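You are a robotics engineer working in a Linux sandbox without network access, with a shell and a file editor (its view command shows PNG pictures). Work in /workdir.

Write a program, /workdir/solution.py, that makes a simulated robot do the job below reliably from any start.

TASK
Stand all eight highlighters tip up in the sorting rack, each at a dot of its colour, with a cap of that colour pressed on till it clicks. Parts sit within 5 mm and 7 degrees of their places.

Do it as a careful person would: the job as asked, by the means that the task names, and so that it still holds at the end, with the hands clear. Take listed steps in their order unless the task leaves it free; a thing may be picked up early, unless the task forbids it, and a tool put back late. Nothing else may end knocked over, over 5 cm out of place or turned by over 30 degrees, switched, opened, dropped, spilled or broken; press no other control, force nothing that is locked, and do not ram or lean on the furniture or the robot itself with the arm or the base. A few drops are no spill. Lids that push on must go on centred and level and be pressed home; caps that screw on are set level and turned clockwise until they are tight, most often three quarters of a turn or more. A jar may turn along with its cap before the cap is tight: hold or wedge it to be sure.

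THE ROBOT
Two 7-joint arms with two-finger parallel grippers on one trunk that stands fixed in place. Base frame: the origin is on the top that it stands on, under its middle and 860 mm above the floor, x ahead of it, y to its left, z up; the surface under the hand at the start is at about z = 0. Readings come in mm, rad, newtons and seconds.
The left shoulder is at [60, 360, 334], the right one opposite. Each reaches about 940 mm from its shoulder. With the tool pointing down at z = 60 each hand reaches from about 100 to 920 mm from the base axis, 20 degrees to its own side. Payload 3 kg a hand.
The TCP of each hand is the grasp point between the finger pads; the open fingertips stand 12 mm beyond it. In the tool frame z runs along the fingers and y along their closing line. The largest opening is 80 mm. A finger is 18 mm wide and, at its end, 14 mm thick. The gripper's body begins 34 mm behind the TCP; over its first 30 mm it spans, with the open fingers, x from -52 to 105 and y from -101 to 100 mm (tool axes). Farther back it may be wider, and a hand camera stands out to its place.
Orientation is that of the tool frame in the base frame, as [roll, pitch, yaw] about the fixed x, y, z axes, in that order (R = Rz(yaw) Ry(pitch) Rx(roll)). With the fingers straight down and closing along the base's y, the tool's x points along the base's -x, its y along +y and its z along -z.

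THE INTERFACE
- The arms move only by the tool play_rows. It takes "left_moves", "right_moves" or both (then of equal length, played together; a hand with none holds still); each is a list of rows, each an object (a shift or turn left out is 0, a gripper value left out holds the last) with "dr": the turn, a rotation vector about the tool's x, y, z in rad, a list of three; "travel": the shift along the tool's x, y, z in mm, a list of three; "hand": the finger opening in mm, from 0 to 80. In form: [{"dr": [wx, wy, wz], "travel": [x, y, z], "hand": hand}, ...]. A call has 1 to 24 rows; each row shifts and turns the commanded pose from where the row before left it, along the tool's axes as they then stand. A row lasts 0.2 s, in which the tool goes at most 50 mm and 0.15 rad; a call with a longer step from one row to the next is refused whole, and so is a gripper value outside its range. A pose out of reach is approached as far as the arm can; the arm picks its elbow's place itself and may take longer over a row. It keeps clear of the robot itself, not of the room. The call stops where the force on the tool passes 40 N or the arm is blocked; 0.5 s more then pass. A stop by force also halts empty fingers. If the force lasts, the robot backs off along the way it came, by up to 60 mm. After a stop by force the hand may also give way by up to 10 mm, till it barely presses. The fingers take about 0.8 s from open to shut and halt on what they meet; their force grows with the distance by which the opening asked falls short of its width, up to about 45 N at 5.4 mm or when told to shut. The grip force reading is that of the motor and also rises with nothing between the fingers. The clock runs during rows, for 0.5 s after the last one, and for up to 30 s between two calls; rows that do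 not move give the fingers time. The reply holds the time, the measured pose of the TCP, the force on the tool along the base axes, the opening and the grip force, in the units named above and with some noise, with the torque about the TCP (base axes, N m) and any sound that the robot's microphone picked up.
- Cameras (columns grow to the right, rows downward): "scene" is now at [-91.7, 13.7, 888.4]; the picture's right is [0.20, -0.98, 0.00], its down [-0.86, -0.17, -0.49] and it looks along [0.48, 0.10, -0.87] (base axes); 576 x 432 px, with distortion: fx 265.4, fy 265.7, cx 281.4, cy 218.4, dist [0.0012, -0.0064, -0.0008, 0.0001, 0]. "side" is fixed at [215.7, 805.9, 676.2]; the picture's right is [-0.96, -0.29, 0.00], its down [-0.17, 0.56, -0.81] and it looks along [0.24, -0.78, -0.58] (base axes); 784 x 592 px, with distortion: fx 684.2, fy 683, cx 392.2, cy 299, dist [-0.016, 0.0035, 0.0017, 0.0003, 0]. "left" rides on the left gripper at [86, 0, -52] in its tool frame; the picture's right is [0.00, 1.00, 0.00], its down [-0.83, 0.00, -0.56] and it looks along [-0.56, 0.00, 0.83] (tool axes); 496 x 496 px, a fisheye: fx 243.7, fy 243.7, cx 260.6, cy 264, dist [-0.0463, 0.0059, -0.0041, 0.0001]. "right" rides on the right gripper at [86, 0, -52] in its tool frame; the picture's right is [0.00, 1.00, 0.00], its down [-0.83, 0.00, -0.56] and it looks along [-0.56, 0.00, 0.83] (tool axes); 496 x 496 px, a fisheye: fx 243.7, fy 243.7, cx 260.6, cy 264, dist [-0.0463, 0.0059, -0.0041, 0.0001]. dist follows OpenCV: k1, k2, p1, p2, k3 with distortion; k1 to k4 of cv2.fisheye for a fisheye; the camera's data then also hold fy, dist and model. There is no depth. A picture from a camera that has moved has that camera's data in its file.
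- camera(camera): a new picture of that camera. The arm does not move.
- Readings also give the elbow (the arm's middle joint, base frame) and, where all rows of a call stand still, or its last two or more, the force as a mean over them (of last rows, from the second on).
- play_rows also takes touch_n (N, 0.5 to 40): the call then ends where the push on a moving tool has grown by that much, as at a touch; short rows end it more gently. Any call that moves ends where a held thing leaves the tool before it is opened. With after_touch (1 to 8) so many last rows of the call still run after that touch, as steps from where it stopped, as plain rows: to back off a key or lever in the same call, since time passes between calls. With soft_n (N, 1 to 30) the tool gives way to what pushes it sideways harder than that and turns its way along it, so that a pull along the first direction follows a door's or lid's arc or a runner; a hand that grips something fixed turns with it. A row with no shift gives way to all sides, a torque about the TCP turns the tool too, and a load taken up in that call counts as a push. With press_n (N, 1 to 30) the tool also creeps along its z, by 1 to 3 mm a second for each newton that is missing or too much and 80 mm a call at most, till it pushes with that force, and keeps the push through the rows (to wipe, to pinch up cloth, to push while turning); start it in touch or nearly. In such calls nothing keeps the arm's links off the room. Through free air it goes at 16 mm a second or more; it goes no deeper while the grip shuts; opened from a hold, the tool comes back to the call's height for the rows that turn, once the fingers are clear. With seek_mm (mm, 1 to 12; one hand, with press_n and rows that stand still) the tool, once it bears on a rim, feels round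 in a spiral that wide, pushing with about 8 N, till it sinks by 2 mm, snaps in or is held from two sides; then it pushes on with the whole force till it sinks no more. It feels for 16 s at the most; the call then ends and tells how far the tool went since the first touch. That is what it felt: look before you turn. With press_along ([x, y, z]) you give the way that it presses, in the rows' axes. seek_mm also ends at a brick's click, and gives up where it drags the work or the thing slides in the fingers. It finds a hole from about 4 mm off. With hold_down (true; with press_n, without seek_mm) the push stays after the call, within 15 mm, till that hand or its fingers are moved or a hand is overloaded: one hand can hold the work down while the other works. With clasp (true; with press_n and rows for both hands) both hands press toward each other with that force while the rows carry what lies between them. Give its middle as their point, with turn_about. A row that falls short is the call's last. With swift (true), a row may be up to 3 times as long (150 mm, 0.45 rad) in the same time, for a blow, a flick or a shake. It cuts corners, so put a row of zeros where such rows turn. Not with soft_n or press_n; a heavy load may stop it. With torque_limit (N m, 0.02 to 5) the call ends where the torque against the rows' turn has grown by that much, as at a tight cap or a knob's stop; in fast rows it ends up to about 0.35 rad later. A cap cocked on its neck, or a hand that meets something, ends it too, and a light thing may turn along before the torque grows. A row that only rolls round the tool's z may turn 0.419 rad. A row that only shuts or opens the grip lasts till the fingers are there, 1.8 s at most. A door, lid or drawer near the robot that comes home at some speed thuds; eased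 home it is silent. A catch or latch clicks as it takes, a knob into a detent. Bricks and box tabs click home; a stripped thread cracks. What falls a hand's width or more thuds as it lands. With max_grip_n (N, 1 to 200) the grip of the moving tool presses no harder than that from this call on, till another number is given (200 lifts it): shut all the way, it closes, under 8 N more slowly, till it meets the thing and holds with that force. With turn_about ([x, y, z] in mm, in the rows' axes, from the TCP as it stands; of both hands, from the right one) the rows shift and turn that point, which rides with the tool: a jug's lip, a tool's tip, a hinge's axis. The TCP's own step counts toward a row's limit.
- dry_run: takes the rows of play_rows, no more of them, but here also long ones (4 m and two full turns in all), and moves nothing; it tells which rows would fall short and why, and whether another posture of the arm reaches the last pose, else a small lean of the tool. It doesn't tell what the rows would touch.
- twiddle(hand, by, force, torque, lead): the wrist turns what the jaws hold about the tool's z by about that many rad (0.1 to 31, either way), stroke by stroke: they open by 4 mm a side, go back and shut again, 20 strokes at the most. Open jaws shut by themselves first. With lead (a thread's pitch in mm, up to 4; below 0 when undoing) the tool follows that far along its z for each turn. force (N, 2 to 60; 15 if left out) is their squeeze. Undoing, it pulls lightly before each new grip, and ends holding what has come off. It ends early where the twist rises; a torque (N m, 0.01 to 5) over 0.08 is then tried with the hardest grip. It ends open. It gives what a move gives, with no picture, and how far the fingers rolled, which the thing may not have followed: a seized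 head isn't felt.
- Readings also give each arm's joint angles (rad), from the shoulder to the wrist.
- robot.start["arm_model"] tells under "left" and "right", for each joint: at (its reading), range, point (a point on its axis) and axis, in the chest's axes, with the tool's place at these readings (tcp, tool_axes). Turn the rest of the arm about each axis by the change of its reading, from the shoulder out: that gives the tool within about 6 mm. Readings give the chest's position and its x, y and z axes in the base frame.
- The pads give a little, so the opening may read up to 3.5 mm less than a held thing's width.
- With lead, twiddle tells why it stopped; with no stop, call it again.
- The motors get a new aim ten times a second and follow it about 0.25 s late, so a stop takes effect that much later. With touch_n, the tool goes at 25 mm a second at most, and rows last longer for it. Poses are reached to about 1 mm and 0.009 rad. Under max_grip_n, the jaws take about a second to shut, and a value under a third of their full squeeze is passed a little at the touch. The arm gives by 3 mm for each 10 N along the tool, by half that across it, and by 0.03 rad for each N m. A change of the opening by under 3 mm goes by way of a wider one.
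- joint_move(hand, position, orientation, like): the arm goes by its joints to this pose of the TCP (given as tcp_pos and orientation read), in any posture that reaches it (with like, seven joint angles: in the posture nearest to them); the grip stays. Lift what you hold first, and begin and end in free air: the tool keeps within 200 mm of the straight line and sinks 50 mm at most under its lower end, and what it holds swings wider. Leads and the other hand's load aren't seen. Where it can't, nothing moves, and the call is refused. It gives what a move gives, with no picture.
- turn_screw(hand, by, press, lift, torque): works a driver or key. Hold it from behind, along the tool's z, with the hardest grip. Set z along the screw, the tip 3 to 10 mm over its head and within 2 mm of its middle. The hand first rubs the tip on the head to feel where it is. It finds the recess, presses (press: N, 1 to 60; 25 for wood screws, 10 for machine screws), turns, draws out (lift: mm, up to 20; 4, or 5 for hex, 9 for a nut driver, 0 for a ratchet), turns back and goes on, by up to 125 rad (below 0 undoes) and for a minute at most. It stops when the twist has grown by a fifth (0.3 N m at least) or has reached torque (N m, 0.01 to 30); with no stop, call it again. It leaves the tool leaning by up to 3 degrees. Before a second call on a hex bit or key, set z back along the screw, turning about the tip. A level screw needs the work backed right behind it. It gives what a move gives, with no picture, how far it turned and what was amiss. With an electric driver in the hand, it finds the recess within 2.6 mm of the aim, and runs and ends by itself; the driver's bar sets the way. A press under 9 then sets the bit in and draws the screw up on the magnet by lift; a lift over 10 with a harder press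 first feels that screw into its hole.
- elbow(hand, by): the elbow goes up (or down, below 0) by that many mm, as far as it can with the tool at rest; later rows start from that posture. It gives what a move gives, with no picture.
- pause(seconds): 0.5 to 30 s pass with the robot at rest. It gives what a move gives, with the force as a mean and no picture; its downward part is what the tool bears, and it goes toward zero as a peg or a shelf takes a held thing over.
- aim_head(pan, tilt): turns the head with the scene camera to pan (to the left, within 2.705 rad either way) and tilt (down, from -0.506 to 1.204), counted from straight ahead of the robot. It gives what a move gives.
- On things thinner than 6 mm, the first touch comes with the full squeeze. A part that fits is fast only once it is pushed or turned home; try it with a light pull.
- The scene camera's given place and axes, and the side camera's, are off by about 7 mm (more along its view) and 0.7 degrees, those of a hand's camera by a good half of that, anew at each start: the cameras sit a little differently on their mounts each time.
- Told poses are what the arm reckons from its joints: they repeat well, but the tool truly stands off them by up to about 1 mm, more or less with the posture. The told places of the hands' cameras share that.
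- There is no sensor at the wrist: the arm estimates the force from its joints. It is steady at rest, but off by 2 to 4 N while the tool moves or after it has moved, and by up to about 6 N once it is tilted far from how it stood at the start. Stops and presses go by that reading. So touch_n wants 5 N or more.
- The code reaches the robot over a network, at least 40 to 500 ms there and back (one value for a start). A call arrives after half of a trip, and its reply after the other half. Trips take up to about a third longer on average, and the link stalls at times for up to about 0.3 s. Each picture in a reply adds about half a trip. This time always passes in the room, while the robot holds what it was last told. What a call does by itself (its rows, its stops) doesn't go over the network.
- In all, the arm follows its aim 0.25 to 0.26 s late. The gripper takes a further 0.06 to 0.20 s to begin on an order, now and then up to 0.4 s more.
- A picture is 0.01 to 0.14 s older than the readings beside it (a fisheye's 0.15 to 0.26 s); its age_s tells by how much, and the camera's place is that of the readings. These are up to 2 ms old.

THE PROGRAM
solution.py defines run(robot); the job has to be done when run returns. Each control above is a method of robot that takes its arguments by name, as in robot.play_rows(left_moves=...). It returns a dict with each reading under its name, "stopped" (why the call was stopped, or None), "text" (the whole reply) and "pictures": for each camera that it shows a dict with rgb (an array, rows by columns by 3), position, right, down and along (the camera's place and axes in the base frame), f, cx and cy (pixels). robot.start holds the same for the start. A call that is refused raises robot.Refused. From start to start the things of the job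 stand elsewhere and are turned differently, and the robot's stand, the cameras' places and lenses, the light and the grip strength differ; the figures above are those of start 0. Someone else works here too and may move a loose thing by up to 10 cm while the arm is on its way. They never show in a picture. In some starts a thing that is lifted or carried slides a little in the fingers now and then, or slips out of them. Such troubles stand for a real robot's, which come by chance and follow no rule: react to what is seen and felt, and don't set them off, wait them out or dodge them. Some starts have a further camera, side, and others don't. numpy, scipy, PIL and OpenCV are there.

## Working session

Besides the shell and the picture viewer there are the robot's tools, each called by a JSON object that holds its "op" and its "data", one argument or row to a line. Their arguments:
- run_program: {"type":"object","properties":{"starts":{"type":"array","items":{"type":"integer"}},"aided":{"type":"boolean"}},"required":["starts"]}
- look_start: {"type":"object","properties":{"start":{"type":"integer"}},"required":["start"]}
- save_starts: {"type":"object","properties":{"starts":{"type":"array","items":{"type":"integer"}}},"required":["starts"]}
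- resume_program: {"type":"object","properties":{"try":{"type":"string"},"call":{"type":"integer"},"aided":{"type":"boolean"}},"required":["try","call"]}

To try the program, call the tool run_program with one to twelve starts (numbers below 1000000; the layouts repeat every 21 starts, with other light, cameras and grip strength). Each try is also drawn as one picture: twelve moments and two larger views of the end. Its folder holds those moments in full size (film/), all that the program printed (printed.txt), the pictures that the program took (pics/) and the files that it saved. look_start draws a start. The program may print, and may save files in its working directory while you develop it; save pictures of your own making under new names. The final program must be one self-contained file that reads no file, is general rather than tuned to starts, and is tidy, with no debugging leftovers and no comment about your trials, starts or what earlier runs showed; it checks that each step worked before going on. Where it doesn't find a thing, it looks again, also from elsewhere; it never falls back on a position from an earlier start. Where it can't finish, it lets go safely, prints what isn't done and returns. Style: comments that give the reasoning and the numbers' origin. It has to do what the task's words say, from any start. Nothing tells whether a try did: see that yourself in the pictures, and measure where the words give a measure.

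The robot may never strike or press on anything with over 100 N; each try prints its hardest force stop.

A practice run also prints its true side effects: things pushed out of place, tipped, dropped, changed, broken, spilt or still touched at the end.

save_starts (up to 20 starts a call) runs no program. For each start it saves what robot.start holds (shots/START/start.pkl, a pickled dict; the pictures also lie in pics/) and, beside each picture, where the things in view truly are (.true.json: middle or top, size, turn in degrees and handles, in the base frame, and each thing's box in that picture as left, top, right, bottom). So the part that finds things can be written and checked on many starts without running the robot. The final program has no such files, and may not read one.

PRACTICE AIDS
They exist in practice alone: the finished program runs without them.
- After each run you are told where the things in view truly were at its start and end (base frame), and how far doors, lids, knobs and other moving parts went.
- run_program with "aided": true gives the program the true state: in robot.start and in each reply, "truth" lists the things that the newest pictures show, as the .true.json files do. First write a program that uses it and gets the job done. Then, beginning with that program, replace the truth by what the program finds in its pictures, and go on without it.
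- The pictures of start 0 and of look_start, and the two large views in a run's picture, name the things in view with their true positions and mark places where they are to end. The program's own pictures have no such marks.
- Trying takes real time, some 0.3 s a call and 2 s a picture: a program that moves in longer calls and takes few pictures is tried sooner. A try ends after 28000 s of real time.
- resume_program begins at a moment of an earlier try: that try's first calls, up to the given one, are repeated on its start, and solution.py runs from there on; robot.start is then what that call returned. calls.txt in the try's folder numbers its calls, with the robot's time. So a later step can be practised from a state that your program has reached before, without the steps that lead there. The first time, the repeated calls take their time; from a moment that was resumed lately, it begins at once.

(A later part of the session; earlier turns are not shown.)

```bash
cd /workdir && cat src/g_job.py
```

```text
# --------------------------------------------------------------------------------------------- the table

# The camera's heights. From the first the hand passes over anything and a cap is still a patch of some
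# 100 pixels; from the second parts can be measured for about 250 mm around.
HIGH, CLOSE = 470.0, 260.0


class Bench:
    """What lies where, and how the arms get about and look at it."""

    def __init__(self, robot):
        self.link = Link(robot)
        self.arms = [Arm(self.link, "right"), Arm(self.link, "left")]
        self.usable = list(self.arms)
        self.arm = self.arms[0]  # the one at work; the other rests
        self.rack = None
        self.done = [0] * HOLES  # for each hole: 1 once its pen stands, 2 once that is capped
        self.parts = []  # those known to lie on the table
        self.places = []  # where parts have lain, so that the table is known to be there
        self.held = None  # in the tool's frame

        # The scene camera's pole leans back from a foot at the base's origin, and it is aimed at the work.
        scene = robot.start["pictures"]["scene"]
        eye, along = np.array(scene["position"]), np.array(scene["along"])
        self.middle = eye - along * eye[2] / along[2]
        self.pole = np.vstack([balls_between([0, 0, 0], [0, 0, 105], 60, 35), balls_between([0, 0, 140], eye, 38, 35)])
        self.lookouts = [self.middle + [x, y, 0] for x, y in ((0, 0), (0, -300), (0, 280), (-180, -120), (170, -100))]
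        for arm in self.arms:
            # High up and out to its own side, a hand is out of the other's way.
            pose = Pose(np.array([450.0, 500.0 * np.sign(arm.points[1][1]), 520.0]), frame(-UP, -heading(0)))
            arm.rest = self.planner(arm, self.other(arm).joints).posture([pose], hand_boxes(80))[0]

    def other(self, arm):
        return self.arms[arm is self.arms[0]]

    @property
    def standing(self):
        return {hole for hole in range(HOLES) if self.done[hole]}

    def known(self, shape, colour):
        return [part for part in self.parts if part.kind == (shape, colour)]

    def lacking(self):
        """The kinds of part of which fewer are known to lie about than the rack still needs."""
        needed = [(shape, colour) for colour, done in zip(self.rack.colours, self.done) for shape in (PEN, CAP)[done:]]
        return [kind for kind in product((PEN, CAP), COLOURS) if len(self.known(*kind)) < needed.count(kind)]

    # ---- getting about

    def planner(self, arm, other_joints=None, standing=None, spots=()):
        """A planner for the arm. Unless told otherwise, the other arm rests and pens stand where they do now."""
        other = self.other(arm)
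        q = other.rest if other_joints is None else other_joints
        hand = other.tool_at(q).out([(0, -60, -55), (0, 60, -55), (0, 0, -35), (60, 0, -70)])
        # The robot will not bring a hand or link closer to an arm's foot than about 35 mm; links keep 10 anyway.
        tall = [self.pole, other.foot + [0, 0, 0, 26], other.forward(q[None])[2][0], np.c_[hand, np.full(4, 65)]]
        low = [np.vstack([arm.foot, other.foot]) + [0, 0, 0, 36]]
        spots = [*spots, *self.places]
        if self.rack is not None:
            for hole in self.standing if standing is None else standing:
                tall.append(balls_between(self.rack.hole(hole) + 10 * UP, self.rack.hole(hole) + 100 * UP, 14, 15))
            low.append(self.rack.balls())
            spots += [self.rack.hole(hole) for hole in (0, HOLES // 2, HOLES - 1)]
        area = np.array([(*self.middle[:2], 500)] + [(*spot[:2], 220) for spot in spots])
        return Planner(arm, np.vstack(tall), np.vstack(low), area)

    def try_routes(self, arm, q):
        """Whether the arm got to the posture. Where the robot refuses a way, the next one is tried."""
        start = arm.joints
        for route in islice(self.planner(arm, self.other(arm).joints).routes(q, hand_boxes(arm.gap, self.held)), 4):
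            try:
                for posture in route:
                    arm.swing(posture)
                return True
            except Refusal:
                if np.abs(arm.joints - start).max() > 0.02:
                    break
        return False

    def retire(self, arm):
        """Take the arm to its resting place. Where no way leads there, one may from higher up."""
        for _ in range(4):
            if self.try_routes(arm, arm.rest):
                return
            arm.slide((arm.tool.shifted(70 * UP), 25))
        raise Trouble(f"no free way back was found for the {arm.name} arm")

    def travel(self, arm, q):
        """Take the arm to a posture, if need be by way of its resting place, where it has room to turn."""
        if not self.try_routes(arm, q):
            self.retire(arm)
            if not self.try_routes(arm, q):
                arm.barred.append(arm.tool_at(q))
                raise Trouble(f"no free way was found for the {arm.name} arm")

    def use(self, arm):
        """Make this the arm at work."""
        other = self.other(arm)
        if np.abs(other.joints - other.rest).max() > 0.3:
            self.retire(other)
        self.arm = arm

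    def back_off(self):
        """Straight up is free from wherever the hand goes low."""
        tool = self.arm.tool
        if tool.p[2] < 185:
            self.arm.slide((tool.shifted(min(190 - tool.p[2], 100) * UP), 12))

    # ---- looking

    def look_at(self, target, distance, tilt=0.0, yaws=ALL_ROUND, arms=None):
        """A view down on the target with the picture's lower edge toward one of the yaws, tilted toward its
        upper edge; None if no arm can take it."""
        options = []
        for arm in arms or self.usable:
            # The fingers fill the picture's lower part, so the target is put 0.3 rad over its middle.
            gaze = arm.mount @ Pose(np.zeros(3), spin([0.3, 0, 0]))
            planner = self.planner(arm, spots=[target])
            for yaw in yaws:
                along = -np.cos(tilt) * UP - np.sin(tilt) * heading(yaw)
                eye = Pose(target - distance * along, frame(along, np.cross(UP, heading(yaw))))
                q, cost = planner.posture([eye @ gaze.inverse()], hand_boxes(arm.gap, self.held), margin=20)
                options.append((cost + 0.7 * (arm is not self.arm), arm, q))
        cost, arm, q = min(options, key=lambda option: option[0])
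        if not np.isfinite(cost):
            return None
        try:
            self.use(arm)
            self.travel(arm, q)
        except Trouble as trouble:
            print(f"On the way to a viewpoint: {trouble}")
            return None
        return arm.look()

    def behind_rack(self, view):
        """A test of which points the rack, or what stands in it, hides in this view."""
        def hidden(points):
            eye, points = self.rack.pose.into(view.camera.p), self.rack.pose.into(points)
            covered = through_box(eye, points, np.r_[-RACK_HALF + 2, -36], np.r_[RACK_HALF - 2, 1])
            for hole in self.standing:
                foot = self.rack.pose.into(self.rack.hole(hole))
                covered |= through_box(eye, points, foot - [11, 11, 0], foot + [11, 11, 112])
            return covered
        return hidden

    def note(self, view):
        """Bring the rack's place and the list of lying parts up to date with a view."""
        if view is None:
            return
        self.rack = self.rack.followed(view)
        hidden = self.behind_rack(view)
        seen, kept = lying_parts(view, hidden), []
        for old in self.parts:
            new = next((part for part in seen if part.same(old)), None)
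            if new is None:
                there = view.share_of(old.colour, old.at(np.linspace(4, old.shape.length - 4, 16))) > 0.5
                if there or not in_full_view(view, old, hidden):
                    kept.append(old)
            elif new.grain > max(old.grain, 1.0) and np.linalg.norm(new.middle - old.middle) < 7:
                seen.remove(new)  # the older picture was the sharper
                kept.append(old)
        # A part that touches another of its colour makes a patch of its own once the known one is left out.
        self.parts = kept + seen + lying_parts(view, hidden, kept + seen)
        self.places += [part.middle for part in self.parts
                        if all(np.linalg.norm(part.middle - place) > 20 for place in self.places)]

    def clues(self, view):
        """Where the view has patches that may be lacking parts: of their colours, and narrow or among others."""
        places = np.array(self.places + [self.middle])
        for colour in sorted({colour for _, colour in self.lacking()}):
            for points in patches(view, colour, self.behind_rack(view), self.parts):
                spot, (narrow, wide) = points.mean(0), half_widths(points)
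                away = np.linalg.norm(places - spot, axis=1).min()
                if wide > 8 and (away < 130 or narrow < 14 and wide < 90 and away < 450):
                    yield spot * [1, 1, 0]

    def search(self):
        """Look for lacking parts from high up, and closely wherever that gives a clue."""
        tried, close_views = [], []
        for lookout in self.lookouts:
            view = self.look_at(lookout, HIGH) if self.lacking() else None
            while view is not None:
                # A spot gets a second look, from another side, when a further lookout shows it too.
                spots = [spot for spot in self.clues(view)
                         if sum(1 + (seen is view) for seen, old in tried if np.linalg.norm(spot - old) < 50) < 2]
                if not spots:
                    break
                spot = min(spots, key=lambda spot: np.linalg.norm(spot - self.middle))
                again = any(np.linalg.norm(spot - old) < 50 for _, old in tried)
                tried.append((view, spot))
                close_views.append(self.look_at(spot, CLOSE, 0.45 * again))
                self.note(close_views[-1])
        for view in filter(None, reversed(close_views)):
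            for kind in self.lacking():
                self.parts += islice(parts_on_end(view, *kind, self.behind_rack(view), tuple(self.parts)), 1)

    def find_rack(self):
        """Some of the rack's dots are enough to aim the next view, and so to get all of them into one."""
        for lookout in self.lookouts:
            view = self.look_at(lookout, HIGH)
            for _ in range(3):
                holes = [] if view is None else holes_in(view)[1]
                view = self.look_at(holes.mean(0), CLOSE) if len(holes) >= 2 else None
                self.rack = None if view is None else Rack.find(view)
                if self.rack is not None:
                    return
        raise DeadEnd("the rack was not found")

    def calibrate(self, arm):
        """Find the camera's true seat from views of the rack from differing sides and slants."""
        views, first = [], np.arctan2(*arm.tool.R[1::-1, 0])
        for turned, tilt in ((0, 0.05), (1.0, -0.7), (2.0, 0.1), (-1.0, 0.6), (-2.0, -0.7), (0, 0.7), (3.1, 0.3)):
            if len(views) < 5:
                view = self.look_at(self.rack.pose.p, 210, tilt, first + turned + np.array([0, 0.3, -0.3]), [arm])
                if view is not None and len(self.rack.match(view)[0]) >= 8:
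                    views.append(view)
        if len(views) < 2:
            return False
        self.rack, arm.mount = calibrated(self.rack, arm.mount, views)
        return True

    def survey(self):
        self.find_rack()
        self.usable = [arm for arm in (self.arm, self.other(self.arm)) if self.calibrate(arm)]
        if not self.usable:
            raise DeadEnd("neither hand's camera could see the rack's dots")
        self.search()
        # The end that is filled last is the one toward the parts, so that they are gone before it is.
        if self.places and (np.mean(self.places, 0) - self.rack.pose.p) @ self.rack.along > 0:
            self.rack = self.rack.reversed()

    def inspect(self, holes):
        """What stands in the holes, as seen from the side. A count that differs from the record is checked in
        a further view, if one can be had."""
        counts = {hole: [self.done[hole]] for hole in holes}
        target = np.mean([self.rack.hole(hole) for hole in holes], 0) + 50 * UP
        across = np.arctan2(*self.rack.along[1::-1]) + np.array([0.5, -0.5]) * np.pi
        for turned, tilt in product((0, 0.5, -0.5), (-0.85, -0.65)):
            unsure = [hole for hole in holes if len(set(counts[hole])) == len(counts[hole])]
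            view = self.look_at(target, 250, tilt, across + turned) if unsure else None
            for hole in [] if view is None else unsure:
                counts[hole].insert(0, self.rack.content(view, hole)[0])
        return [max(counts[hole], key=counts[hole].count) for hole in holes]


# ----------------------------------------------------------------------------------------------- the job

RELEASE = {PEN: 24.0, CAP: 30.0}  # openings that leave about 5 mm on either side of a part
EMPTY = 4.0  # shut pads that read less hold nothing: a pen reads 12 mm, its neck 8 and a cap 15 to 20


class Job(Bench):
    """Taking, moving and fitting the parts."""

    # ---- choosing

    def crowding(self, own, tool, gap):
        """By how many mm the fingers around one part would come closer than 2 mm to another on the table."""
        balls = [balls_between(part.at(5), part.at(part.shape.length - 5), 7 if part.shape is PEN else 9, 6)
                 for part in self.parts if not part.same(own)]
        room = box_room(*stacked([tool]), hand_boxes(gap), np.vstack(balls + [np.zeros((0, 4))]))
        return max(2 - room[0], 0)

    def approaches(self, arm, hole, held):
        """The possible approaches to a hole, each with its posture and cost, the best first.

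        Up to 0.7 rad aslant of the row the fingers still keep clear of the last pen. The hand then waits on
        the side away from the empty holes. If the hand's body would meet the rack, a pen is let go a little
        over the hole's floor.
        """
        planner, boxes = self.planner(arm, standing=self.standing - {hole}), hand_boxes(RELEASE[held.shape])
        seats = (HOLE_FLOOR, HOLE_FLOOR + 5, HOLE_FLOOR + 10) if held.shape is PEN else (CAP_SEAT,)
        found = []
        for slant, side in ((0, 1), (0, -1), (0.35, -1), (-0.35, 1), (0.7, -1), (-0.7, 1)):
            for seat in seats:
                way = Approach(held, self.rack.hole(hole), spin(slant * UP) @ self.rack.along, side, seat)
                if box_room(*stacked([way.tool(seat - 3)]), boxes, planner.things)[0] > 0:
                    q, cost = planner.posture([way.wait, way.tool(way.entry), way.tool(seat)], boxes)
                    if np.isfinite(cost):
                        found.append((way, q, cost + 0.5 * abs(slant) + (seat - seats[0]) / 20))
                    break
        return sorted(found, key=lambda option: option[2])
< truncated lines 285-328 >
...s None]
        neighbours = [other for other in self.parts
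                      if other not in parts and any(other.distance(part.middle) < 45 for part in parts)]
        on_end = [part for part in self.parts if part.on_end]
        for candidates, purpose in ((on_end + shut_in, None), (parts, hole), (parts, None), (neighbours, None)):
            choice = self.choose(candidates, purpose)
            if choice is not None:
                self.pick(*choice)
                if purpose is None:
                    self.lay_down(hole)
                return
        if not any(arm.barred for arm in self.arms):
            raise DeadEnd(f"no {colour} {shape.name} lies where a hand can take it")
        for arm in self.arms:
            arm.barred.clear()

    def sight_lying(self, old):
        """The part as the view from straight over it shows it."""
        view = self.arm.look()
        self.note(view)
        part = next((part for part in self.parts if part.same(old)), None)
        if part is old:  # the rack or a neighbour hides some of its outline
            self.parts.remove(old)
            part, share, _ = fit_on_table(view, old, beside(self.behind_rack(view), self.parts, old.colour))
            self.parts += [part] * int(share > 0.45)
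        if part not in self.parts or part.axis @ old.axis < 0.96:
            raise Trouble(f"the {old} does not lie as it was seen before")
        return part

    def pick(self, arm, grip, q):
        self.use(arm)
        arm.set_gap(grip.gap)
        self.travel(arm, q)
        grip = replace(grip, part=self.sight_lying(grip.part))
        if self.crowding(grip.part, grip.tool, grip.gap) > 5:
            raise Trouble(f"there is no room for the fingers beside the {grip.part}")

        # The last 25 mm, where a finger could land on a neighbour, are gone by touch.
        arm.glide(grip.tool.shifted(25 * UP))
        arm.slide((grip.tool.shifted(22 * UP), 3), (grip.tool, 3), touch_n=7)
        if arm.tool.distance(grip.tool) > 4:
            arm.barred.append(grip.tool)
            raise Trouble(f"the fingers did not get down to the {grip.part}")
        arm.play([{"hand": 0.0}, {}])
        self.parts.remove(grip.part)
        self.held = grip.held(arm.tool)
        self.feel_grip()
        arm.glide(arm.tool.shifted(130 * UP))
        self.measure_held(arm.look())

    def feel_grip(self):
        if self.held is not None and self.arm.gap < EMPTY:
            lost, self.held = self.held, None
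            raise Trouble(f"the {lost} is not in the fingers")

    def measure_held(self, view):
        self.feel_grip()
        part, share, _ = in_fingers(view, self.held)
        # Half of a pen's outline fits even if it is the wrong way round; half of a cap's may be lost to its clip.
        if share < (0.58 if part.shape is PEN else 0.3):
            raise Trouble(f"the {self.held} cannot be made out in the fingers")
        self.held = part.carried(view.tool.inverse())

    def free_places(self):
        """How the held part could lie, the roomiest first. Between any two places where parts have lain there
        is table. At 125 mm from the row of holes a part can be taken again however many pens stand there."""
        centre, options = np.mean(self.places, 0), []
        between = np.unique([np.round((a + b) / 30) * 15 for a, b in product(self.places, repeat=2)], axis=0)
        for place, angle in product(between, np.arange(16) * np.pi / 8):
            part = lying(*self.held.kind, place, heading(angle))
            line = part.at(np.linspace(0, part.shape.length, 13))
            to_rack = segment_distance(line, self.rack.hole(0), self.rack.hole(HOLES - 1)).min()
            room = min([50] + [other.distance(line).min() for other in self.parts])
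            if room > 18 and to_rack > 70:
                options.append((np.linalg.norm(place - centre) / 10 - min(room, to_rack - 100), part))
        return [part for _, part in sorted(options, key=lambda option: option[0])]

    def ways_down(self):
        """Differing ways to lay the held part down. One that has swung far is set down on its lower end."""
        held, planner, taken = self.held, self.planner(self.arm), []
        way, boxes = np.sign(held.axis[0]), hand_boxes(RELEASE[held.shape])
        lean = np.clip(np.arctan2(-way * held.axis[2], abs(held.axis[0])), -0.35, 0.35)
        for part in self.free_places():
            if any(part.axis @ old.axis > 0.9 and np.linalg.norm(part.middle - old.middle) < 45 for old in taken):
                continue
            R = leaning(way * unit(part.axis * [1, 1, 0]), lean)
            tool = Pose(part.middle - R @ held.middle, R)
            level = min(lowest(*stacked([tool]), boxes)[0] - 0.5, (tool @ held.pose).out(held.shape.skin)[:, 2].min())
            tool = tool.shifted((0.3 - level) * UP)
            if self.crowding(part, tool, RELEASE[held.shape]) == 0:
                taken.append(part)
                q, cost = planner.posture([tool.shifted(80 * UP), tool], boxes)
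                if cost < 3:
                    yield part, tool, q

    def lay_down(self, hole=None):
        """Lay the held part on the table, if it can be at a place from which it can be taken for the hole."""
        arm, ways = self.arm, list(islice(self.ways_down(), 40))
        if not ways:
            raise DeadEnd(f"no free place was found for the {self.held}")
        good = (way for way in ways
                if hole is None or any(self.best_grip(taker, way[0], hole)[2] < 3 for taker in self.usable))
        part, tool, q = next(good, ways[0])
        self.travel(arm, q)
        self.feel_grip()
        arm.glide(tool.shifted(25 * UP))
        for _ in range(2):  # a second time, in case the first stop came from the force reading's drift
            if arm.tool.p[2] > tool.p[2] + 3:
                arm.slide((tool, 3), touch_n=7)
        self.let_go()
        self.parts.append(replace(part, grain=COARSEST))
        arm.glide(arm.tool.shifted(80 * UP))
        self.note(arm.look())

    def let_go(self):
        self.arm.play([{"hand": RELEASE[self.held.shape]}, {}])
        self.held = None

    # ---- at the rack

    def sight_rack(self, view, hole):
        """Shift the rack to where this view has its dots: the arm's own errors change with its posture."""
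        before, self.rack = self.rack, self.rack.followed(view)
        if self.rack is not before:
            raise Trouble("the rack is not where it was")
        numbers, pixels = self.rack.match(view)
        if len(numbers) < 2:
            view = self.look_at(self.rack.pose.p, CLOSE, arms=[self.arm])
            self.rack = self.rack if view is None else self.rack.followed(view)
            raise Trouble("too few of the rack's dots were seen in their places")
        dots = self.rack.dots()[numbers]
        weights = 1 / (60 + np.linalg.norm(dots - self.rack.hole(hole), axis=1)) ** 2
        shift = np.average(view.on_level(pixels, RACK_TOP) - dots, axis=0, weights=weights)
        self.rack = self.rack.moved(*shift[:2])

    def sight_hole(self, view, hole):
        """What stands in the hole, which has to agree with the record."""
        count, part = self.rack.content(view, hole)
        if count != self.done[hole]:
            raise Trouble(f"the picture shows {('no pen', 'a bare pen', 'a capped pen')[count]} in the hole")
        return part

    def place(self, hole, attempt):
        """Stand the held pen in the hole, or press the held cap onto the pen there. Each further attempt
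        comes from another side."""
        arm, ways = self.arm, self.approaches(self.arm, hole, self.held)
        if not ways:
            raise Trouble(f"the {self.held} cannot be brought to the hole as it sits in the fingers")
        way, q, _ = ways[attempt % len(ways)]
        self.travel(arm, q)
        view = arm.look()
        self.measure_held(view)
        self.sight_rack(view, hole)
        pen = self.sight_hole(view, hole)
        wait, way = way.wait, replace(way, held=self.held, hole=self.rack.hole(hole))
        if pen is None:
            self.push_in(way)
        else:
            self.put_over(way, pen)
            self.press_home()
        self.leave(hole, way, wait)

    def leave(self, hole, way, wait):
        self.let_go()
        self.done[hole] += 1
        self.arm.glide(self.arm.tool.shifted(4 * UP - 30 * way.ahead), wait)
        self.sight_hole(self.arm.look(), hole)

    def foot_level(self):
        self.feel_grip()
        return self.held.carried(self.arm.tool).pose.p[2]

    def push_in(self, way):
        """A stop takes 0.25 s, so the rows are short where the pen may meet the rim or the floor. The hole
        takes a pen that is up to 2 mm off. One that lands on the rim is lifted and tried around that spot,
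        since feeling about with it would drag the loose rack along."""
        level = way.entry
        for reach, quarters in ((0, 0), (2, 0), (2, 3), (2, 2), (2, 1), (3.5, 0.5), (3.5, 3.5), (3.5, 2.5), (3.5, 1.5)):
            tool = partial(way.tool, aside=reach * spin(quarters * np.pi / 2 * UP) @ way.ahead)
            self.arm.glide(tool(level))
            self.arm.slide((tool(RACK_TOP + 4), 3), (tool(RACK_TOP - 6), 1.7), (tool(way.seat + 4), 4.5),
                           (tool(way.seat), 1.5), touch_n=7)
            if not RACK_TOP - 12 < self.foot_level() < RACK_TOP + 8:
                break
            level = self.foot_level() + 8
        if way.seat + 6 < self.foot_level() <= RACK_TOP - 12:
            self.arm.press_down(8, soft_n=3)
        if self.foot_level() > HOLE_FLOOR + 16:
            raise Trouble("the pen did not go into its hole")

    def put_over(self, way, pen):
        """The cap follows the pen's axis from the nib down; the cone of the pen's neck centres it."""
        def over(level):
            lean = (pen.at(PEN.length) - way.hole) * [1, 1, 0] / (NIB - RACK_TOP)
            return way.tool(level, lean * (min(level, NIB) - RACK_TOP))

        self.arm.glide(over(way.entry))
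        self.link.clicked = False
        touched = self.arm.slide((over(NIB + 5), 3.1), (over(NIB - 7), 2.5), (over(CAP_SEAT + 5), 4.1),
                                 (over(CAP_SEAT - 8), 1.5), touch_n=7)
        if self.foot_level() > NIB - 8 or not (touched or self.link.clicked):
            raise Trouble("the cap did not go over the nib")

    def press_home(self):
        """A cap clicks at some 10 N. One that stays silent under 28 N and is at its seat was home already."""
        for force in (12, 12, 20, 28):
            if self.link.clicked:
                return
            if self.foot_level() < CAP_SEAT - 16:
                raise Trouble("the cap met no pen")
            self.arm.press_down(force)
        if not self.link.clicked and self.foot_level() > CAP_SEAT + 4:
            raise Trouble("the cap did not click")

    def press_loose_cap(self, hole):
        """Take hold of a cap that has fallen onto its pen, and press it home."""
        grip = grips_on(lying(CAP, self.rack.colours[hole], self.middle, heading(0)), True)[0][0]
        ways = [(*way, arm) for arm in self.usable for way in self.approaches(arm, hole, grip.held(grip.tool))]
        if not ways:
            raise DeadEnd("the loose cap cannot be reached")
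        way, q, _, arm = min(ways, key=lambda option: option[2])
        self.use(arm)
        arm.set_gap(RELEASE[CAP])
        self.travel(arm, q)
        self.sight_rack(arm.look(), hole)
        way = replace(way, hole=self.rack.hole(hole))
        arm.glide(way.tool(CAP_SEAT + 4, -30 * way.ahead), way.tool(CAP_SEAT + 3))
        arm.play([{"hand": 0.0}, {}])
        self.held, self.link.clicked = way.held, False
        self.press_home()
        self.leave(hole, way, way.wait)

    # ---- the whole

    def take_stock(self, hole, where):
        """After a mishap at some place, find out what lies around there and what is in the hole."""
        self.note(self.look_at(where * [1, 1, 0], CLOSE))
        if np.linalg.norm((where - self.rack.hole(hole))[:2]) < 200:
            count, = self.inspect([hole])
            if count == 2 and self.done[hole] < 2:
                self.done[hole] = 1
                self.press_loose_cap(hole)
            self.done[hole] = count

    def recover(self):
        """Get the hand clear after a mishap."""
        if self.arm.gap < EMPTY:
            self.held = None
        if self.held is None and self.arm.gap < RELEASE[PEN]:
            self.arm.set_gap(RELEASE[CAP])
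        self.back_off()

    def fill(self, hole):
        """Stand a pen in the hole and cap it. That takes four steps if all goes well."""
        attempt, mishap = 0, None
        for arm in self.arms:
            arm.barred.clear()
        for _ in range(30):
            try:
                if self.held is None and mishap is not None:
                    where, mishap = mishap, None
                    self.take_stock(hole, where)
                if self.done[hole] == 2 and self.held is None:
                    return
                wanted = (PEN, CAP, None)[self.done[hole]], self.rack.colours[hole]
                if self.held is None:
                    attempt = 0
                    self.fetch(hole, wanted[0])
                elif attempt < 2 and self.held.kind == wanted and self.held.axis[0] > 0.5:
                    attempt += 1
                    self.place(hole, attempt - 1)
                else:
                    self.lay_down(hole)
            except MISHAPS as trouble:
                print(f"Hole {hole + 1}: {trouble}")
                mishap = self.arm.tool.p
                self.recover()
                if isinstance(trouble, DeadEnd):
                    return

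    def finish(self):
        """Lay down what is still held, look over the rack and take the hands away."""
        for _ in range(3):
            try:
                if self.held is not None:
                    self.lay_down()
                if self.standing:
                    self.done = [min(pair) for pair in zip(self.done, self.inspect(range(HOLES)))]
                self.retire(self.arm)
                self.use(self.arm)
                return
            except MISHAPS as trouble:
                print(f"While clearing away: {trouble}")
                self.recover()

    def report(self):
        if self.rack is None:
            return "Not done: no highlighter is in the rack."
        undone = [f"hole {hole + 1} ({colour}) has no {('pen', 'cap')[done]}"
                  for hole, (colour, done) in enumerate(zip(self.rack.colours, self.done)) if done < 2]
        return "Not done: " + ", ".join(undone) + "." if undone else "All eight highlighters stand capped in the rack."


def run(robot):
    job = Job(robot)
    try:
        job.survey()
        for hole in range(HOLES):
            job.fill(hole)
    except MISHAPS as trouble:
        print(f"Giving up: {trouble}")
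    job.finish()
    print(job.report())
```

```bash
cd /workdir && sed -n 280,332p src/g_job.py; cat /tmp/ed.py; cat build.sh; cat dev/z_faults.py; cat dev/study.py
```

```text
                    q, cost = planner.posture([way.wait, way.tool(way.entry), way.tool(seat)], boxes)
                    if np.isfinite(cost):
                        found.append((way, q, cost + 0.5 * abs(slant) + (seat - seats[0]) / 20))
                    break
        return sorted(found, key=lambda option: option[2])

    def best_grip(self, arm, part, hole):
        """The arm's best grip on a part, with its posture and cost: for that hole, or with none, to move it."""
        planner = self.planner(arm, standing=None if hole is None else self.standing | {hole})
        best, at_rack = (None, None, np.inf), {}
        for grip, worse in sorted(grips_on(part, hole is not None), key=lambda option: option[1]):
            # No posture costs much under 0.7, so a grip that is worse by the rest need not be planned.
            crowding = self.crowding(part, grip.tool, grip.gap) if worse < best[2] - 0.7 else np.inf
            worse += 0.4 * crowding
            if crowding > 4 or worse > best[2] - 0.7:
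                continue
            q, cost = planner.posture([grip.hover, grip.tool], hand_boxes(grip.gap))
            if hole is not None and np.isfinite(cost):
                stance = grip.height, grip.lean
                if stance not in at_rack:
                    at_rack[stance] = self.approaches(arm, hole, grip.held(grip.tool))
                cost += at_rack[stance][0][2] / 2 if at_rack[stance] else np.inf
            if cost + worse < best[2]:
                best = grip, q, cost + worse
        return best

    def choose(self, parts, hole):
        """Which of the parts to take, with which arm, grip and posture; None if none can be taken."""
        options = []
        for arm, part in product(self.usable, parts):
            grip, q, cost = self.best_grip(arm, part, hole)
            # A part close to the rack goes first, before standing pens are in the hand's way there.
            away = segment_distance(part.middle, self.rack.hole(0), self.rack.hole(HOLES - 1))
            options.append((cost + min(away, 200) / 60 + 0.5 * (arm is not self.arm), arm, grip, q))
        best = min(options, key=lambda option: option[0], default=[np.inf])
        return best[1:] if np.isfinite(best[0]) else None

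    # ---- on the table

    def fetch(self, hole, shape):
        """Take a part for the hole, or first move one that lies badly or is in the way."""
        colour = self.rack.colours[hole]
        self.search()  # a part whose place is not known could be in the way
        parts = self.known(shape, colour)
        if not parts:
            raise DeadEnd(f"no {colour} {shape.name} was found")
        # The hand's body reaches 105 mm out, so a pen in this hole could bar the way to parts around it.
        near = [part for part in self.parts if np.linalg.norm(part.middle - self.rack.hole(hole)) < 150]
        shut_in = [part for part in near if shape is PEN and self.choose([part], hole) is None]
        neighbours = [other for other in self.parts
                      if other not in parts and any(other.distance(part.middle) < 45 for part in parts)]
        on_end = [part for part in self.parts if part.on_end]
        for candidates, purpose in ((on_end + shut_in, None), (parts, hole), (parts, None), (neighbours, None)):
def sub(f,a,b,n=1):
    p='/workdir/src/'+f;s=open(p).read();assert s.count(a)==n,(f,a,s.count(a));open(p,'w').write(s.replace(a,b))
#!/bin/bash
# usage: build.sh            -> final ; build.sh debug [LAST] [RESUME tuple]
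cd /workdir; cat src/*.py > solution.py
if [ "$1" = debug ]; then cat dev/z_debug.py >> solution.py; echo "LAST = ${2:-8}" >> solution.py; echo "RESUME = ${3:-None}" >> solution.py; fi
python -c "import ast;ast.parse(open('/workdir/solution.py').read())" && wc -l solution.py

# ======== injected faults (development only) ========
class F: plan = None; count = 0; armed = None; job = None
def drop(j, why):
    print(T(), '*** DROP', why, j.held, r1(j.arm.tool.p)); j.arm.play([{'hand': 40.0}, {}, {}]); j.arm.play([{'hand': 0.0}, {}])
    if SPY.last.get('truth'):
        t = [t for t in SPY.last['truth'] if t['centre'][2] < 60 and (t['tilt'] < 80 or t['tilt'] > 100 or not 5 < t['centre'][2] < 10)]
        print('    odd:', [(x['name'][12:], x['centre'], x['tilt']) for x in t])
    raise Trouble('(injected) the thing left the hand')
_fetch = Job.fetch
def fetch(j, hole, shape):
    if F.plan is None:
        F.rng = np.random.default_rng(int(abs(SPY.start['right_tcp_pos'][0] * 10 + SPY.start['left_tcp_pos'][1] * 1000)) + SEED); F.job = j
        F.plan = dict(zip(F.rng.choice(16, NFAULTS, replace=False).tolist(), F.rng.choice(KINDS, NFAULTS).tolist())); print('faults', F.plan)
    F.armed = F.plan.pop(2 * hole + (shape is CAP), F.armed)
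    if F.armed == 'move':
        F.armed = None
        for i, p in enumerate(j.parts):
            if p.kind == (shape, j.rack.colours[hole]):
                j.parts[i] = replace(lying(*p.kind, p.middle + F.rng.uniform(15, 100) * heading(F.rng.uniform(0, 6.3)), spin(F.rng.normal(0, .3) * UP) @ p.axis), grain=p.grain)
                print(T(), '*** MOVED record', p, r1(p.middle[:2]), r1(j.parts[i].middle[:2]))
    return _fetch(j, hole, shape)
Job.fetch = fetch
_place = Job.place
def place(j, hole, attempt):
    if F.armed == 'lift': F.armed = None; drop(j, 'lift')
    if F.armed == 'rack':
        F.armed = None; d = F.rng.uniform(20, 100) * heading(F.rng.uniform(0, 6.3)); j.rack = j.rack.moved(*d[:2], F.rng.normal(0, .15)); print(T(), '*** RACK record', r1(d))
    return _place(j, hole, attempt)
Job.place = place
_swing = Arm.swing
def swing(a, q):
    if F.armed == 'carry' and F.job.held is not None:
        _swing(a, a.joints + F.rng.uniform(.3, .9) * (q - a.joints)); F.armed = None; drop(F.job, 'carry')
    _swing(a, q)
    if F.armed == 'stand' and F.job.held is not None and F.job.held.carried(a.tool).axis[2] > .99:
        F.armed = None; j = F.job; f = j.held.carried(a.tool).pose.p[2]
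        a.slide((a.tool.shifted(((1.5 if j.held.shape is PEN else 40) - f) * UP), 8)); a.play([{'hand': 40.0}, {}, {}]); a.slide((a.tool.shifted(-45 * a.tool.R[:, 2] + 5 * UP), 10), (a.tool.shifted(-45 * a.tool.R[:, 2] + 100 * UP), 20)); drop(j, 'stand')
    if F.armed == 'wait' and F.job.held is not None: F.armed = None; drop(F.job, 'wait')
Arm.swing = swing
def entry_fault(name):
    old = getattr(Job, name)
    def new(j, way, *a):
        if F.armed == 'entry':
            F.armed = None; s = F.rng.choice([1, 1, .8, .6]); e = way.tool(way.entry); j.arm.glide(Pose(s * e.p + (1 - s) * j.arm.tool.p, e.R)); drop(j, f'entry {s}')
        return old(j, way, *a)
    setattr(Job, name, new)
entry_fault('push_in'); entry_fault('put_over')
SEED = 0; NFAULTS = 4; KINDS = ['lift', 'carry', 'carry', 'wait', 'entry', 'move', 'rack']
MAXCALLS = 1100
from common import *
load_src(globals())
np.set_printoptions(suppress=True,precision=2,linewidth=170)
def truth(n):
    T=json.load(open(f'shots/{n}/pics/000_scene.true.json'));T=T if isinstance(T,list) else T['things'];out=[]
    for i,t in enumerate(T):
        d=heading(np.radians(t['yaw']-(0 if i in(0,2,4) else 90)))
        out.append(lying(PEN if i<8 else CAP,['purple','yellow','red','green','yellow','green','purple','red'][i%8],np.array(t['centre'])+(1.9*np.cross(UP,d) if i>=8 else 0),d))
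    return out
RACKS={1:(480,-100),11:(518,-120),12:(480,-150),13:(430,-100),18:(480,-150),20:(480,-100)}
RK=pickle.load(open('dev/racks.pkl','rb'))
class Mock:
    class Refused(Exception): pass
    def __init__(s,n): s.start=pickle.load(open(f'shots/{n}/start.pkl','rb'));s.now=dict(s.start);s.K={h:Kinematics(s.start,h) for h in('left','right')};s.jm=0;s.now['heard']='snap'
    def set(s,h,q):
        p,R,_=s.K[h].forward(np.array([q]));s.now[h+'_joint angles']=list(q);s.now[h+'_tcp_pos']=p[0];s.now[h+'_orientation']=Rotation.from_matrix(R[0]).as_euler('xyz');return s.now
    def joint_move(s,hand,position,orientation,like): s.jm+=1;return s.set(hand,like)
    def play_rows(s,**k):
        h='left' if 'left_moves' in k else 'right';T=Pose(np.array(s.now[h+'_tcp_pos']),Rotation.from_euler('xyz',s.now[h+'_orientation']).as_matrix());moved=False
        for r in k[h+'_moves']:
            T=T@Pose(np.array(r.get('travel',[0,0,0.])),spin(r.get('dr',[0,0,0.])));moved|='travel' in r
            if 'hand' in r: s.now[h+'_finger_gap']=max(r['hand'],14)
        if moved:
            q=s.K[h].postures(T);s.set(h,q[np.linalg.norm(q-s.now[h+'_joint angles'],axis=1).argmin()])
        return s.now
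Arm.look=lambda s:'view'
class MJ(Job):
    def note(s,v): pass
    def measure_held(s,v): pass
    def sight_rack(s,v,h): pass
    def sight_lying(s,p): return p
    def sight_hole(s,v,h): return Part(PEN,'',Pose(s.rack.hole(h)*[1,1,0]+8*UP,frame(-s.rack.along,UP))) if s.done[h] else None
    def search(s): pass
    def inspect(s,holes): return [s.done[h] for h in holes]
    def pick(s,arm,g,q):
        cr=s.crowding(g.part,g.tool,g.gap);s.line.append(f"{g.part.colour[0]}{g.part.shape.name[0]}{arm.name[0].upper()}"+(f" cr{cr:.0f}" if cr>1.5 else '')+(f" l{g.lean}" if g.lean not in(.17,.3,.08) else '')+(f" k{g.skew}" if g.skew else '')+(' B' if g.backward else ''));Job.pick(s,arm,g,q)
    def lay_down(s,h=None): s.line[-1]+=' RELAY';Job.lay_down(s,h)
def setup(n):
    m=Mock(n);j=MJ(m);j.line=[]
    c=RK[n][0][:2] if n in RK and n!=11 else RACKS[n]
    j.rack=Rack(Pose(np.array([*c,44.]),frame(UP,heading(-np.pi/4 if n==11 else -np.pi/2))),tuple({'p':'purple','y':'yellow','r':'red','g':'green'}[k] for k in 'pyrgygpr'))
    j.parts=truth(n);j.places=[p.middle for p in j.parts];j.use(j.arms[0]);j.use(j.arms[1]);return m,j
if __name__=='__main__':
  for n in eval(sys.argv[1]):
    m,j=setup(n);t0=time.time()
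    look=''.join('x' if j.look_at(l,HIGH) is None else '.' for l in j.lookouts)
    for hole in range(8): j.fill(hole)
    across = np.arctan2(*j.rack.along[1::-1]) + np.array([0.5, -0.5]) * np.pi
    look+=' '+''.join('x' if j.look_at(j.rack.hole(h)+50*UP,250,-.85,across+t) is None else '.' for h in(0,3.5,7) for t in(0,.5,-.5))
    j.finish()
    print(n,sum(j.done),look,f'{time.time()-t0:.0f}s jm{m.jm}','|'.join(j.line),flush=True)
```

```bash
cd /workdir && ls runs | tail -12; cat dev/t52.py; grep -n "Hole\|\*\*\*" runs/023_start116/printed.txt | head -40
```

```text
020_start19
020_start20
021_start10
021_start14
022_start10
022_start14
023_start106
023_start108
023_start111
023_start116
023_start118
023_start121
from replay import *
R=Run(sys.argv[1]);L=R.log;ims=[]
for i,e in enumerate(L):
    if e['name']=='@sight_hole' and e['state']['held'] is not None and e['n'] in range(int(sys.argv[2]),int(sys.argv[3])):
        st={k:unplain(e['state'][k]) for k in('rack','held','done')};h=e['state']['arm'];hole=e['args'][0];v=R.view(e['n'])
        r=next(f['reply'] for f in L[i+1:] if f['name']=='play_rows' and 'touch_n' in f['args'])
        T=Pose(np.array(r[h+'_tcp_pos']),Rotation.from_euler('xyz',r[h+'_orientation']).as_matrix());p=st['held'].carried(T);H=st['rack'].hole(hole)
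        cnt,pen=st['rack'].content(v,hole)
        tc=min(r['truth'],key=lambda t:np.linalg.norm(np.array(t['centre'])-p.middle));tp=min((t for t in v.truth if 'cap' not in t['name']),key=lambda t:np.linalg.norm(np.array(t['centre'])-H))
        print(e['n'],h,hole,'ahead',unit(T.R[:,2]*[1,1,0]),'cam',v.camera.p,'\n   hole',H,'nib',None if pen is None else pen.at(129),'true pen',tp['centre'],tp['tilt'],'\n   held mid',p.middle,'foot',p.pose.p,'true',tc['centre'],tc['yaw'],tc['tilt'],'gap',r[h+'_finger_gap'])
        k,px=st['rack'].match(v);print('   dots',k,(v.on_level(px,RACK_TOP)-st['rack'].dots()[k])[:,:2].ravel())
        im,P=draw(v,[st['held'].carried(v.tool)]+([pen] if pen else []),1.5);ims.append(im)
sheet(ims,2)
12:[127 207s] *** DROP carry yellow cap [373.0, -199.9, 131.7]
15:Hole 2: (injected) the thing left the hand
20:Hole 2: the cap did not go over the nib
23:Hole 2: the cap did not go over the nib
28:[195 318s] *** MOVED record red pen [304.1, -106.0] [388.0, -126.5]
29:[195 318s] *** MOVED record red pen [295.1, 113.1] [245.4, 39.3]
33:Hole 3: the red pen does not lie as it was seen before
48:[353 589s] *** DROP wait yellow cap [349.9, -78.1, 187.9]
51:Hole 5: (injected) the thing left the hand
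62:Hole 5: the cap did not go over the nib
65:[434 714s] *** MOVED record green pen [198.8, 69.4] [223.7, 83.1]
67:Hole 6: the green pen does not lie as it was seen before
81:Hole 7: stopped in row 4 (left hand): the held thing left the tool; the commanded pose is now the measured one
84:Hole 7: no free way was found for the left arm
88:Hole 7: no free way was found for the left arm
92:Hole 7: no free way was found for the left arm
96:Hole 7: no free way was found for the left arm
100:Hole 7: no free way was found for the left arm
104:Hole 7: no free way was found for the left arm
108:Hole 7: no free way was found for the left arm
112:Hole 7: no free way was found for the left arm
116:Hole 7: no free way was found for the left arm
120:Hole 7: no free way was found for the left arm
124:Hole 7: no free way was found for the left arm
128:Hole 7: no free way was found for the left arm
132:Hole 7: no free way was found for the left arm
136:Hole 7: no free way was found for the left arm
140:Hole 7: no free way was found for the left arm
144:Hole 7: no free way was found for the left arm
148:Hole 7: no free way was found for the left arm
152:Hole 7: no free way was found for the left arm
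156:Hole 7: no free way was found for the left arm
160:Hole 7: no free way was found for the left arm
164:Hole 7: no free way was found for the left arm
167:Hole 8: the red pen does not lie as it was seen before
171:Hole 8: no red pen was found
```

```bash
cd /workdir && cat dev/z_debug.py; cat dev/calls.py; cat dev/events.py
```

```text
# ======== development wrapper ========
import pickle, os, time, traceback
LOG = []
class Spy:
    def __init__(s, robot):
        s.r = robot; s.start = robot.start; s.Refused = robot.Refused; s.n = 0; s.truth = robot.start.get('truth'); s.last = robot.start
    def __getattr__(s, name):
        def f(**k):
            s.n += 1
            try: r = getattr(s.r, name)(**k)
            except s.Refused as e:
                print('  REFUSED', s.n, name, str(e)[:150]); LOG.append(dict(n=s.n, name=name, args=k, refused=str(e))); raise
            d = {a: b for a, b in r.items() if a != 'pictures'}
            if r.get('pictures'):
                d['pics'] = {c: {a: b for a, b in p.items() if a != 'rgb'} for c, p in r['pictures'].items()}
                d['rgb'] = {c: cv2.imencode('.png', np.ascontiguousarray(p['rgb']))[1].tobytes() for c, p in r['pictures'].items()} if KEEP_RGB else None
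                s.truth = r.get('truth')
            else: s.last = r
            LOG.append(dict(n=s.n, name=name, args=k, reply=d))
            if r.get('heard') and r['heard'] != 'snap': print('  heard', s.n, r['heard'])
            if r.get('stopped') and 'touch_n' not in k: print('  stopped', s.n, name, r['stopped'][:150])
            if s.n > MAXCALLS: raise KeyboardInterrupt
            return r
        return f
KEEP_RGB = False
def plain(o):
    if isinstance(o, Pose): return ('Pose', o.p, o.R)
    if isinstance(o, Shape): return ('Shape', o.name)
    if isinstance(o, Part): return ('Part', plain(o.shape), o.colour, plain(o.pose), o.grain)
    if isinstance(o, Rack): return ('Rack', plain(o.pose), o.colours)
    if isinstance(o, (list, set)): return [plain(x) for x in o]
    if isinstance(o, tuple): return ('T',) + tuple(plain(x) for x in o)
    return o
def unplain(o):
    if isinstance(o, list): return [unplain(x) for x in o]
    if isinstance(o, tuple):
        if o[0] == 'Pose': return Pose(o[1], o[2])
        if o[0] == 'Shape': return {'pen': PEN, 'cap': CAP}.get(o[1], CAPPED)
        if o[0] == 'Part': return Part(unplain(o[1]), o[2], unplain(o[3]), o[4])
        if o[0] == 'Rack': return Rack(unplain(o[1]), o[2])
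        return tuple(unplain(x) for x in o[1:])
    return o
def snap(j): return dict({k: plain(getattr(j, k)) for k in ('rack', 'parts', 'places', 'done', 'held')}, arm=j.arm.name, mounts=[plain(a.mount) for a in j.arms], rests=[a.rest for a in j.arms])
def r1(v): return np.round(np.asarray(v, float), 1).tolist()
def wrap(cls, name, before=None, after=None):
    old = getattr(cls, name)
    def new(self, *a, **k):
        b = before(self, *a, **k) if before else None
        out = old(self, *a, **k)
        if after: after(self, out, b, *a, **k)
        return out
    setattr(cls, name, new)
def mark(name):
    def f(j, *a, **k):
        LOG.append(dict(n=SPY.n, name='@' + name, state=snap(j), args=[plain(x) for x in a if isinstance(x, (int, Shape, Part))]))
        return j.held, j.rack
    return f
def near_truth(p):
    if not SPY.truth: return ''
    c = min((np.array(t['centre']) for t in SPY.truth if ('cap' in t['name']) == (p.shape is CAP)), key=lambda c: np.linalg.norm(c - p.middle), default=None)
    return '' if c is None else f'err{r1((p.middle - c) @ p.pose.R)}'
def T(): return f'[{SPY.n} {SPY.last["clock"]:.0f}s]'
def angle_between(a, b): return np.arccos(np.clip(a @ b, -1, 1))
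wrap(Job, 'calibrate', None, lambda j, o, b, arm: print(T(), 'cal', o, arm.name, r1(arm.mount.p), r1(np.degrees(Rotation.from_matrix(CAMERA_AXES.T @ arm.mount.R).as_rotvec())), 'rack', r1(j.rack.pose.p[:2]), r1(np.degrees(np.arctan2(*j.rack.along[1::-1])))))
wrap(Job, 'survey', None, lambda j, o, b: print(T(), 'surveyed', len(j.parts), 'parts'))
wrap(Job, 'find_rack', None, lambda j, o, b: print(T(), 'rack found'))
wrap(Job, 'inspect', mark('inspect'), lambda j, o, b, holes: print(T(), 'inspect', list(holes), o))
wrap(Job, 'search', lambda j: j.lacking() and print(T(), 'search', [c[0] + s.name[0] for s, c in j.lacking()]))
wrap(Job, 'press_loose_cap', lambda j, h: print(T(), 'press loose cap'))
wrap(Job, 'recover', lambda j: print(T(), 'recover'))
def pick_before(j, arm, g, q):
    mark('pick')(j); print(T(), g.part, arm.name[0], np.round(g.part.middle[:2]).astype(int).tolist(), f'h{g.height} l{g.lean} g{g.gap:.0f}' + f' k{g.skew}' * bool(g.skew) + ' B' * g.backward)
wrap(Job, 'pick', pick_before)
wrap(Job, 'fill', mark('fill')); wrap(Job, 'place', mark('place')); wrap(Job, 'note', mark('note'))
wrap(Job, 'lay_down', lambda j, h=None: (mark('lay_down')(j), print(T(), 'lay down', j.held)))
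def held_after(j, o, b, view):
    h = j.held; w = h.carried(view.tool); sh = fit(view, w, (.01,) * 3 + (1e-4,) * 2, 0)[1]
    d = (h.pose.p - b[0].pose.p) @ h.pose.R; a = np.degrees(angle_between(h.axis, b[0].axis))
    if VERBOSE or np.abs(d).max() > 4 or a > 3 or sh < 0.6: print(f'   held d{r1(d)} a{a:.1f} sh{sh:.2f} gap{j.arm.gap}', near_truth(w))
wrap(Job, 'measure_held', mark('measure_held'), held_after)
wrap(Job, 'sight_rack', mark('sight_rack'), lambda j, o, b, view, hole: (VERBOSE or np.linalg.norm(j.rack.pose.p - b[1].pose.p) > 2.5) and print('   rack', r1((j.rack.pose.p - b[1].pose.p)[:2]), len(j.rack.match(view)[0])))
def hole_after(j, o, b, view, hole):
    if o is None: return
    sh = fit(view, o, (.01,) * 3 + (1e-4,) * 2, 0, lambda p: p[..., 2] < 48)[1]
    if VERBOSE or sh < 0.6: print('   standing', o.shape.name, r1(o.at(o.shape.length) - j.rack.hole(hole) * [1, 1, 0]), f'sh{sh:.2f}')
wrap(Job, 'sight_hole', mark('sight_hole'), hole_after)
def foot_after(j, o, b):
    f = j.held.carried(j.arm.tool).pose.p; h = min((j.rack.hole(i) for i in range(8)), key=lambda h: np.linalg.norm((h - f)[:2]))
    key = SPY.n
    fine = SPY.last.get('heard') == 'snap' or (j.held.shape is PEN and f[2] < 14) or (j.held.shape is CAP and f[2] < CAP_SEAT + 6 and not j.link.clicked and j.__dict__.get('_c') != id(j.held))
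    j._c = id(j.held)
    if getattr(j, '_k', None) != key and (VERBOSE or not fine): print('   foot', r1(f - h * [1, 1, 0]), 'F', SPY.last[j.arm.name + '_contact_force'], SPY.last.get('heard', ''), (SPY.last['stopped'] or '')[:60])
    j._k = key
wrap(Job, 'foot_level', None, foot_after)
wrap(Job, 'let_go', lambda j: VERBOSE and foot_after(j, 0, 0))
_run = run
def run(robot):
    global SPY
    SPY = Spy(robot)
    if RESUME:
        old = pickle.load(open(f'/workdir/{RESUME[0]}/log.pkl', 'rb'))
        SPY.start = dict(old[0]['reply'], **{k: v for k, v in robot.start.items() if k != 'pictures'}); SPY.start['pictures'] = old[0]['reply']['pics']; SPY.n = RESUME[1]
        st = [e for e in old if 'state' in e and e['n'] == RESUME[1]][0]['state']
        def prepare(j):
            for k in ('rack', 'parts', 'places', 'done', 'held'): setattr(j, k, unplain(st[k]))
            for a, m, r in zip(j.arms, st['mounts'], st['rests']): a.mount, a.rest = unplain(m), r
            j.arm = [a for a in j.arms if a.name == st['arm']][0]
        Job.survey = prepare
    d = {a: b for a, b in SPY.start.items() if a != 'pictures'}; d['pics'] = {c: {a: b for a, b in p.items() if a != 'rgb'} for c, p in SPY.start['pictures'].items()}
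    LOG.append(dict(n=0, name='start', reply=d))
    try: _run(SPY)
    except KeyboardInterrupt: print('stopped early')
    except Exception: traceback.print_exc(); print(traceback.format_exc()[-1500:])
    finally: pickle.dump(LOG, open('log.pkl', 'wb'))
_fill = Job.fill
def fill(j, hole):
    if j.done[hole] == 2: return
    if hole >= LAST or SPY.n > MAXCALLS: raise KeyboardInterrupt
    return _fill(j, hole)
Job.fill = fill
VERBOSE = False
MAXCALLS = 850
import sys,pickle,glob,numpy as np
d=glob.glob(f'/workdir/runs/{sys.argv[1]}*')[0];log=pickle.load(open(d+'/log.pkl','rb'))
a,b=int(sys.argv[2]),int(sys.argv[3])
for e in log:
    if a<=e['n']<=b and not e['name'].startswith('@'):
        k=e.get('args',{});h=k.get('hand') or k.get('camera') or ('left' if 'left_moves' in k else 'right' if 'right_moves' in k else None)
        if e['name'] in('pause','camera'): continue
        if 'refused' in e: print(e['n'],e['name'],h,'REFUSED',np.round(k['position']),np.round(k['like'],2));continue
        r=e['reply'];x=''
        if e['name']=='joint_move': x=f"aim {np.round(k['position'])} like {np.round(k['like'],2)}"
        if e['name']=='play_rows': x=f"{len(k[h+'_moves'])} rows "+str({a:b for a,b in k.items() if 'moves' not in a and a!='press_along'})
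        print(e['n'],e['name'],h,r['clock'],x,'->',r[h+'_tcp_pos'],r[h+'_joint angles'],r[h+'_finger_gap'],r[h+'_contact_force'],r['stopped'],r.get('heard',''))
        if len(sys.argv)>4: print('    ',r['text'][:int(sys.argv[4])])
from replay import *
def events(name):
    R=Run(name);prev=None;now=None;rel=None
    for e in R.log:
        if 'reply' not in e or not e['reply'].get('truth'): continue
        r=e['reply']
        if e['name']!='camera': now=r
        T=r['truth'];C=np.array([t['centre'] for t in T]);held=None
        for h in('left','right'):
            tool=Pose(np.array(now[h+'_tcp_pos']),Rotation.from_euler('xyz',now[h+'_orientation']).as_matrix())
            if 6<now[h+'_finger_gap']<21 and now[h+'_grasp_force']>10:
                i=np.linalg.norm(C-tool.p,axis=1).argmin()
                if np.linalg.norm(C[i]-tool.p)<70: held=(i,tool.into(C[i]),tool.p)
        if held and rel is not None and np.linalg.norm(held[1]-rel)>2.6: print(name,e['n'],e['name'],'in hand',T[held[0]]['name'][12:],np.round(rel,1),'->',np.round(held[1],1),'at',np.round(held[2]),T[held[0]]['tilt'],r.get('stopped'))
        if prev is not None and len(prev[0])==len(C) and e['name']!='camera':
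            for i in range(len(C)):
                d=np.linalg.norm(C[i]-prev[0][i])
                if d>5 and not(held and held[0]==i): print(name,e['n'],e['name'],'moved',T[i]['name'][12:],prev[0][i],'->',C[i],'(was held)' if prev[1]==i else '',r.get('stopped'),r.get('heard'))
        prev=C,held and held[0];rel=held and held[1]
for n in sys.argv[1:]: events(n)
```

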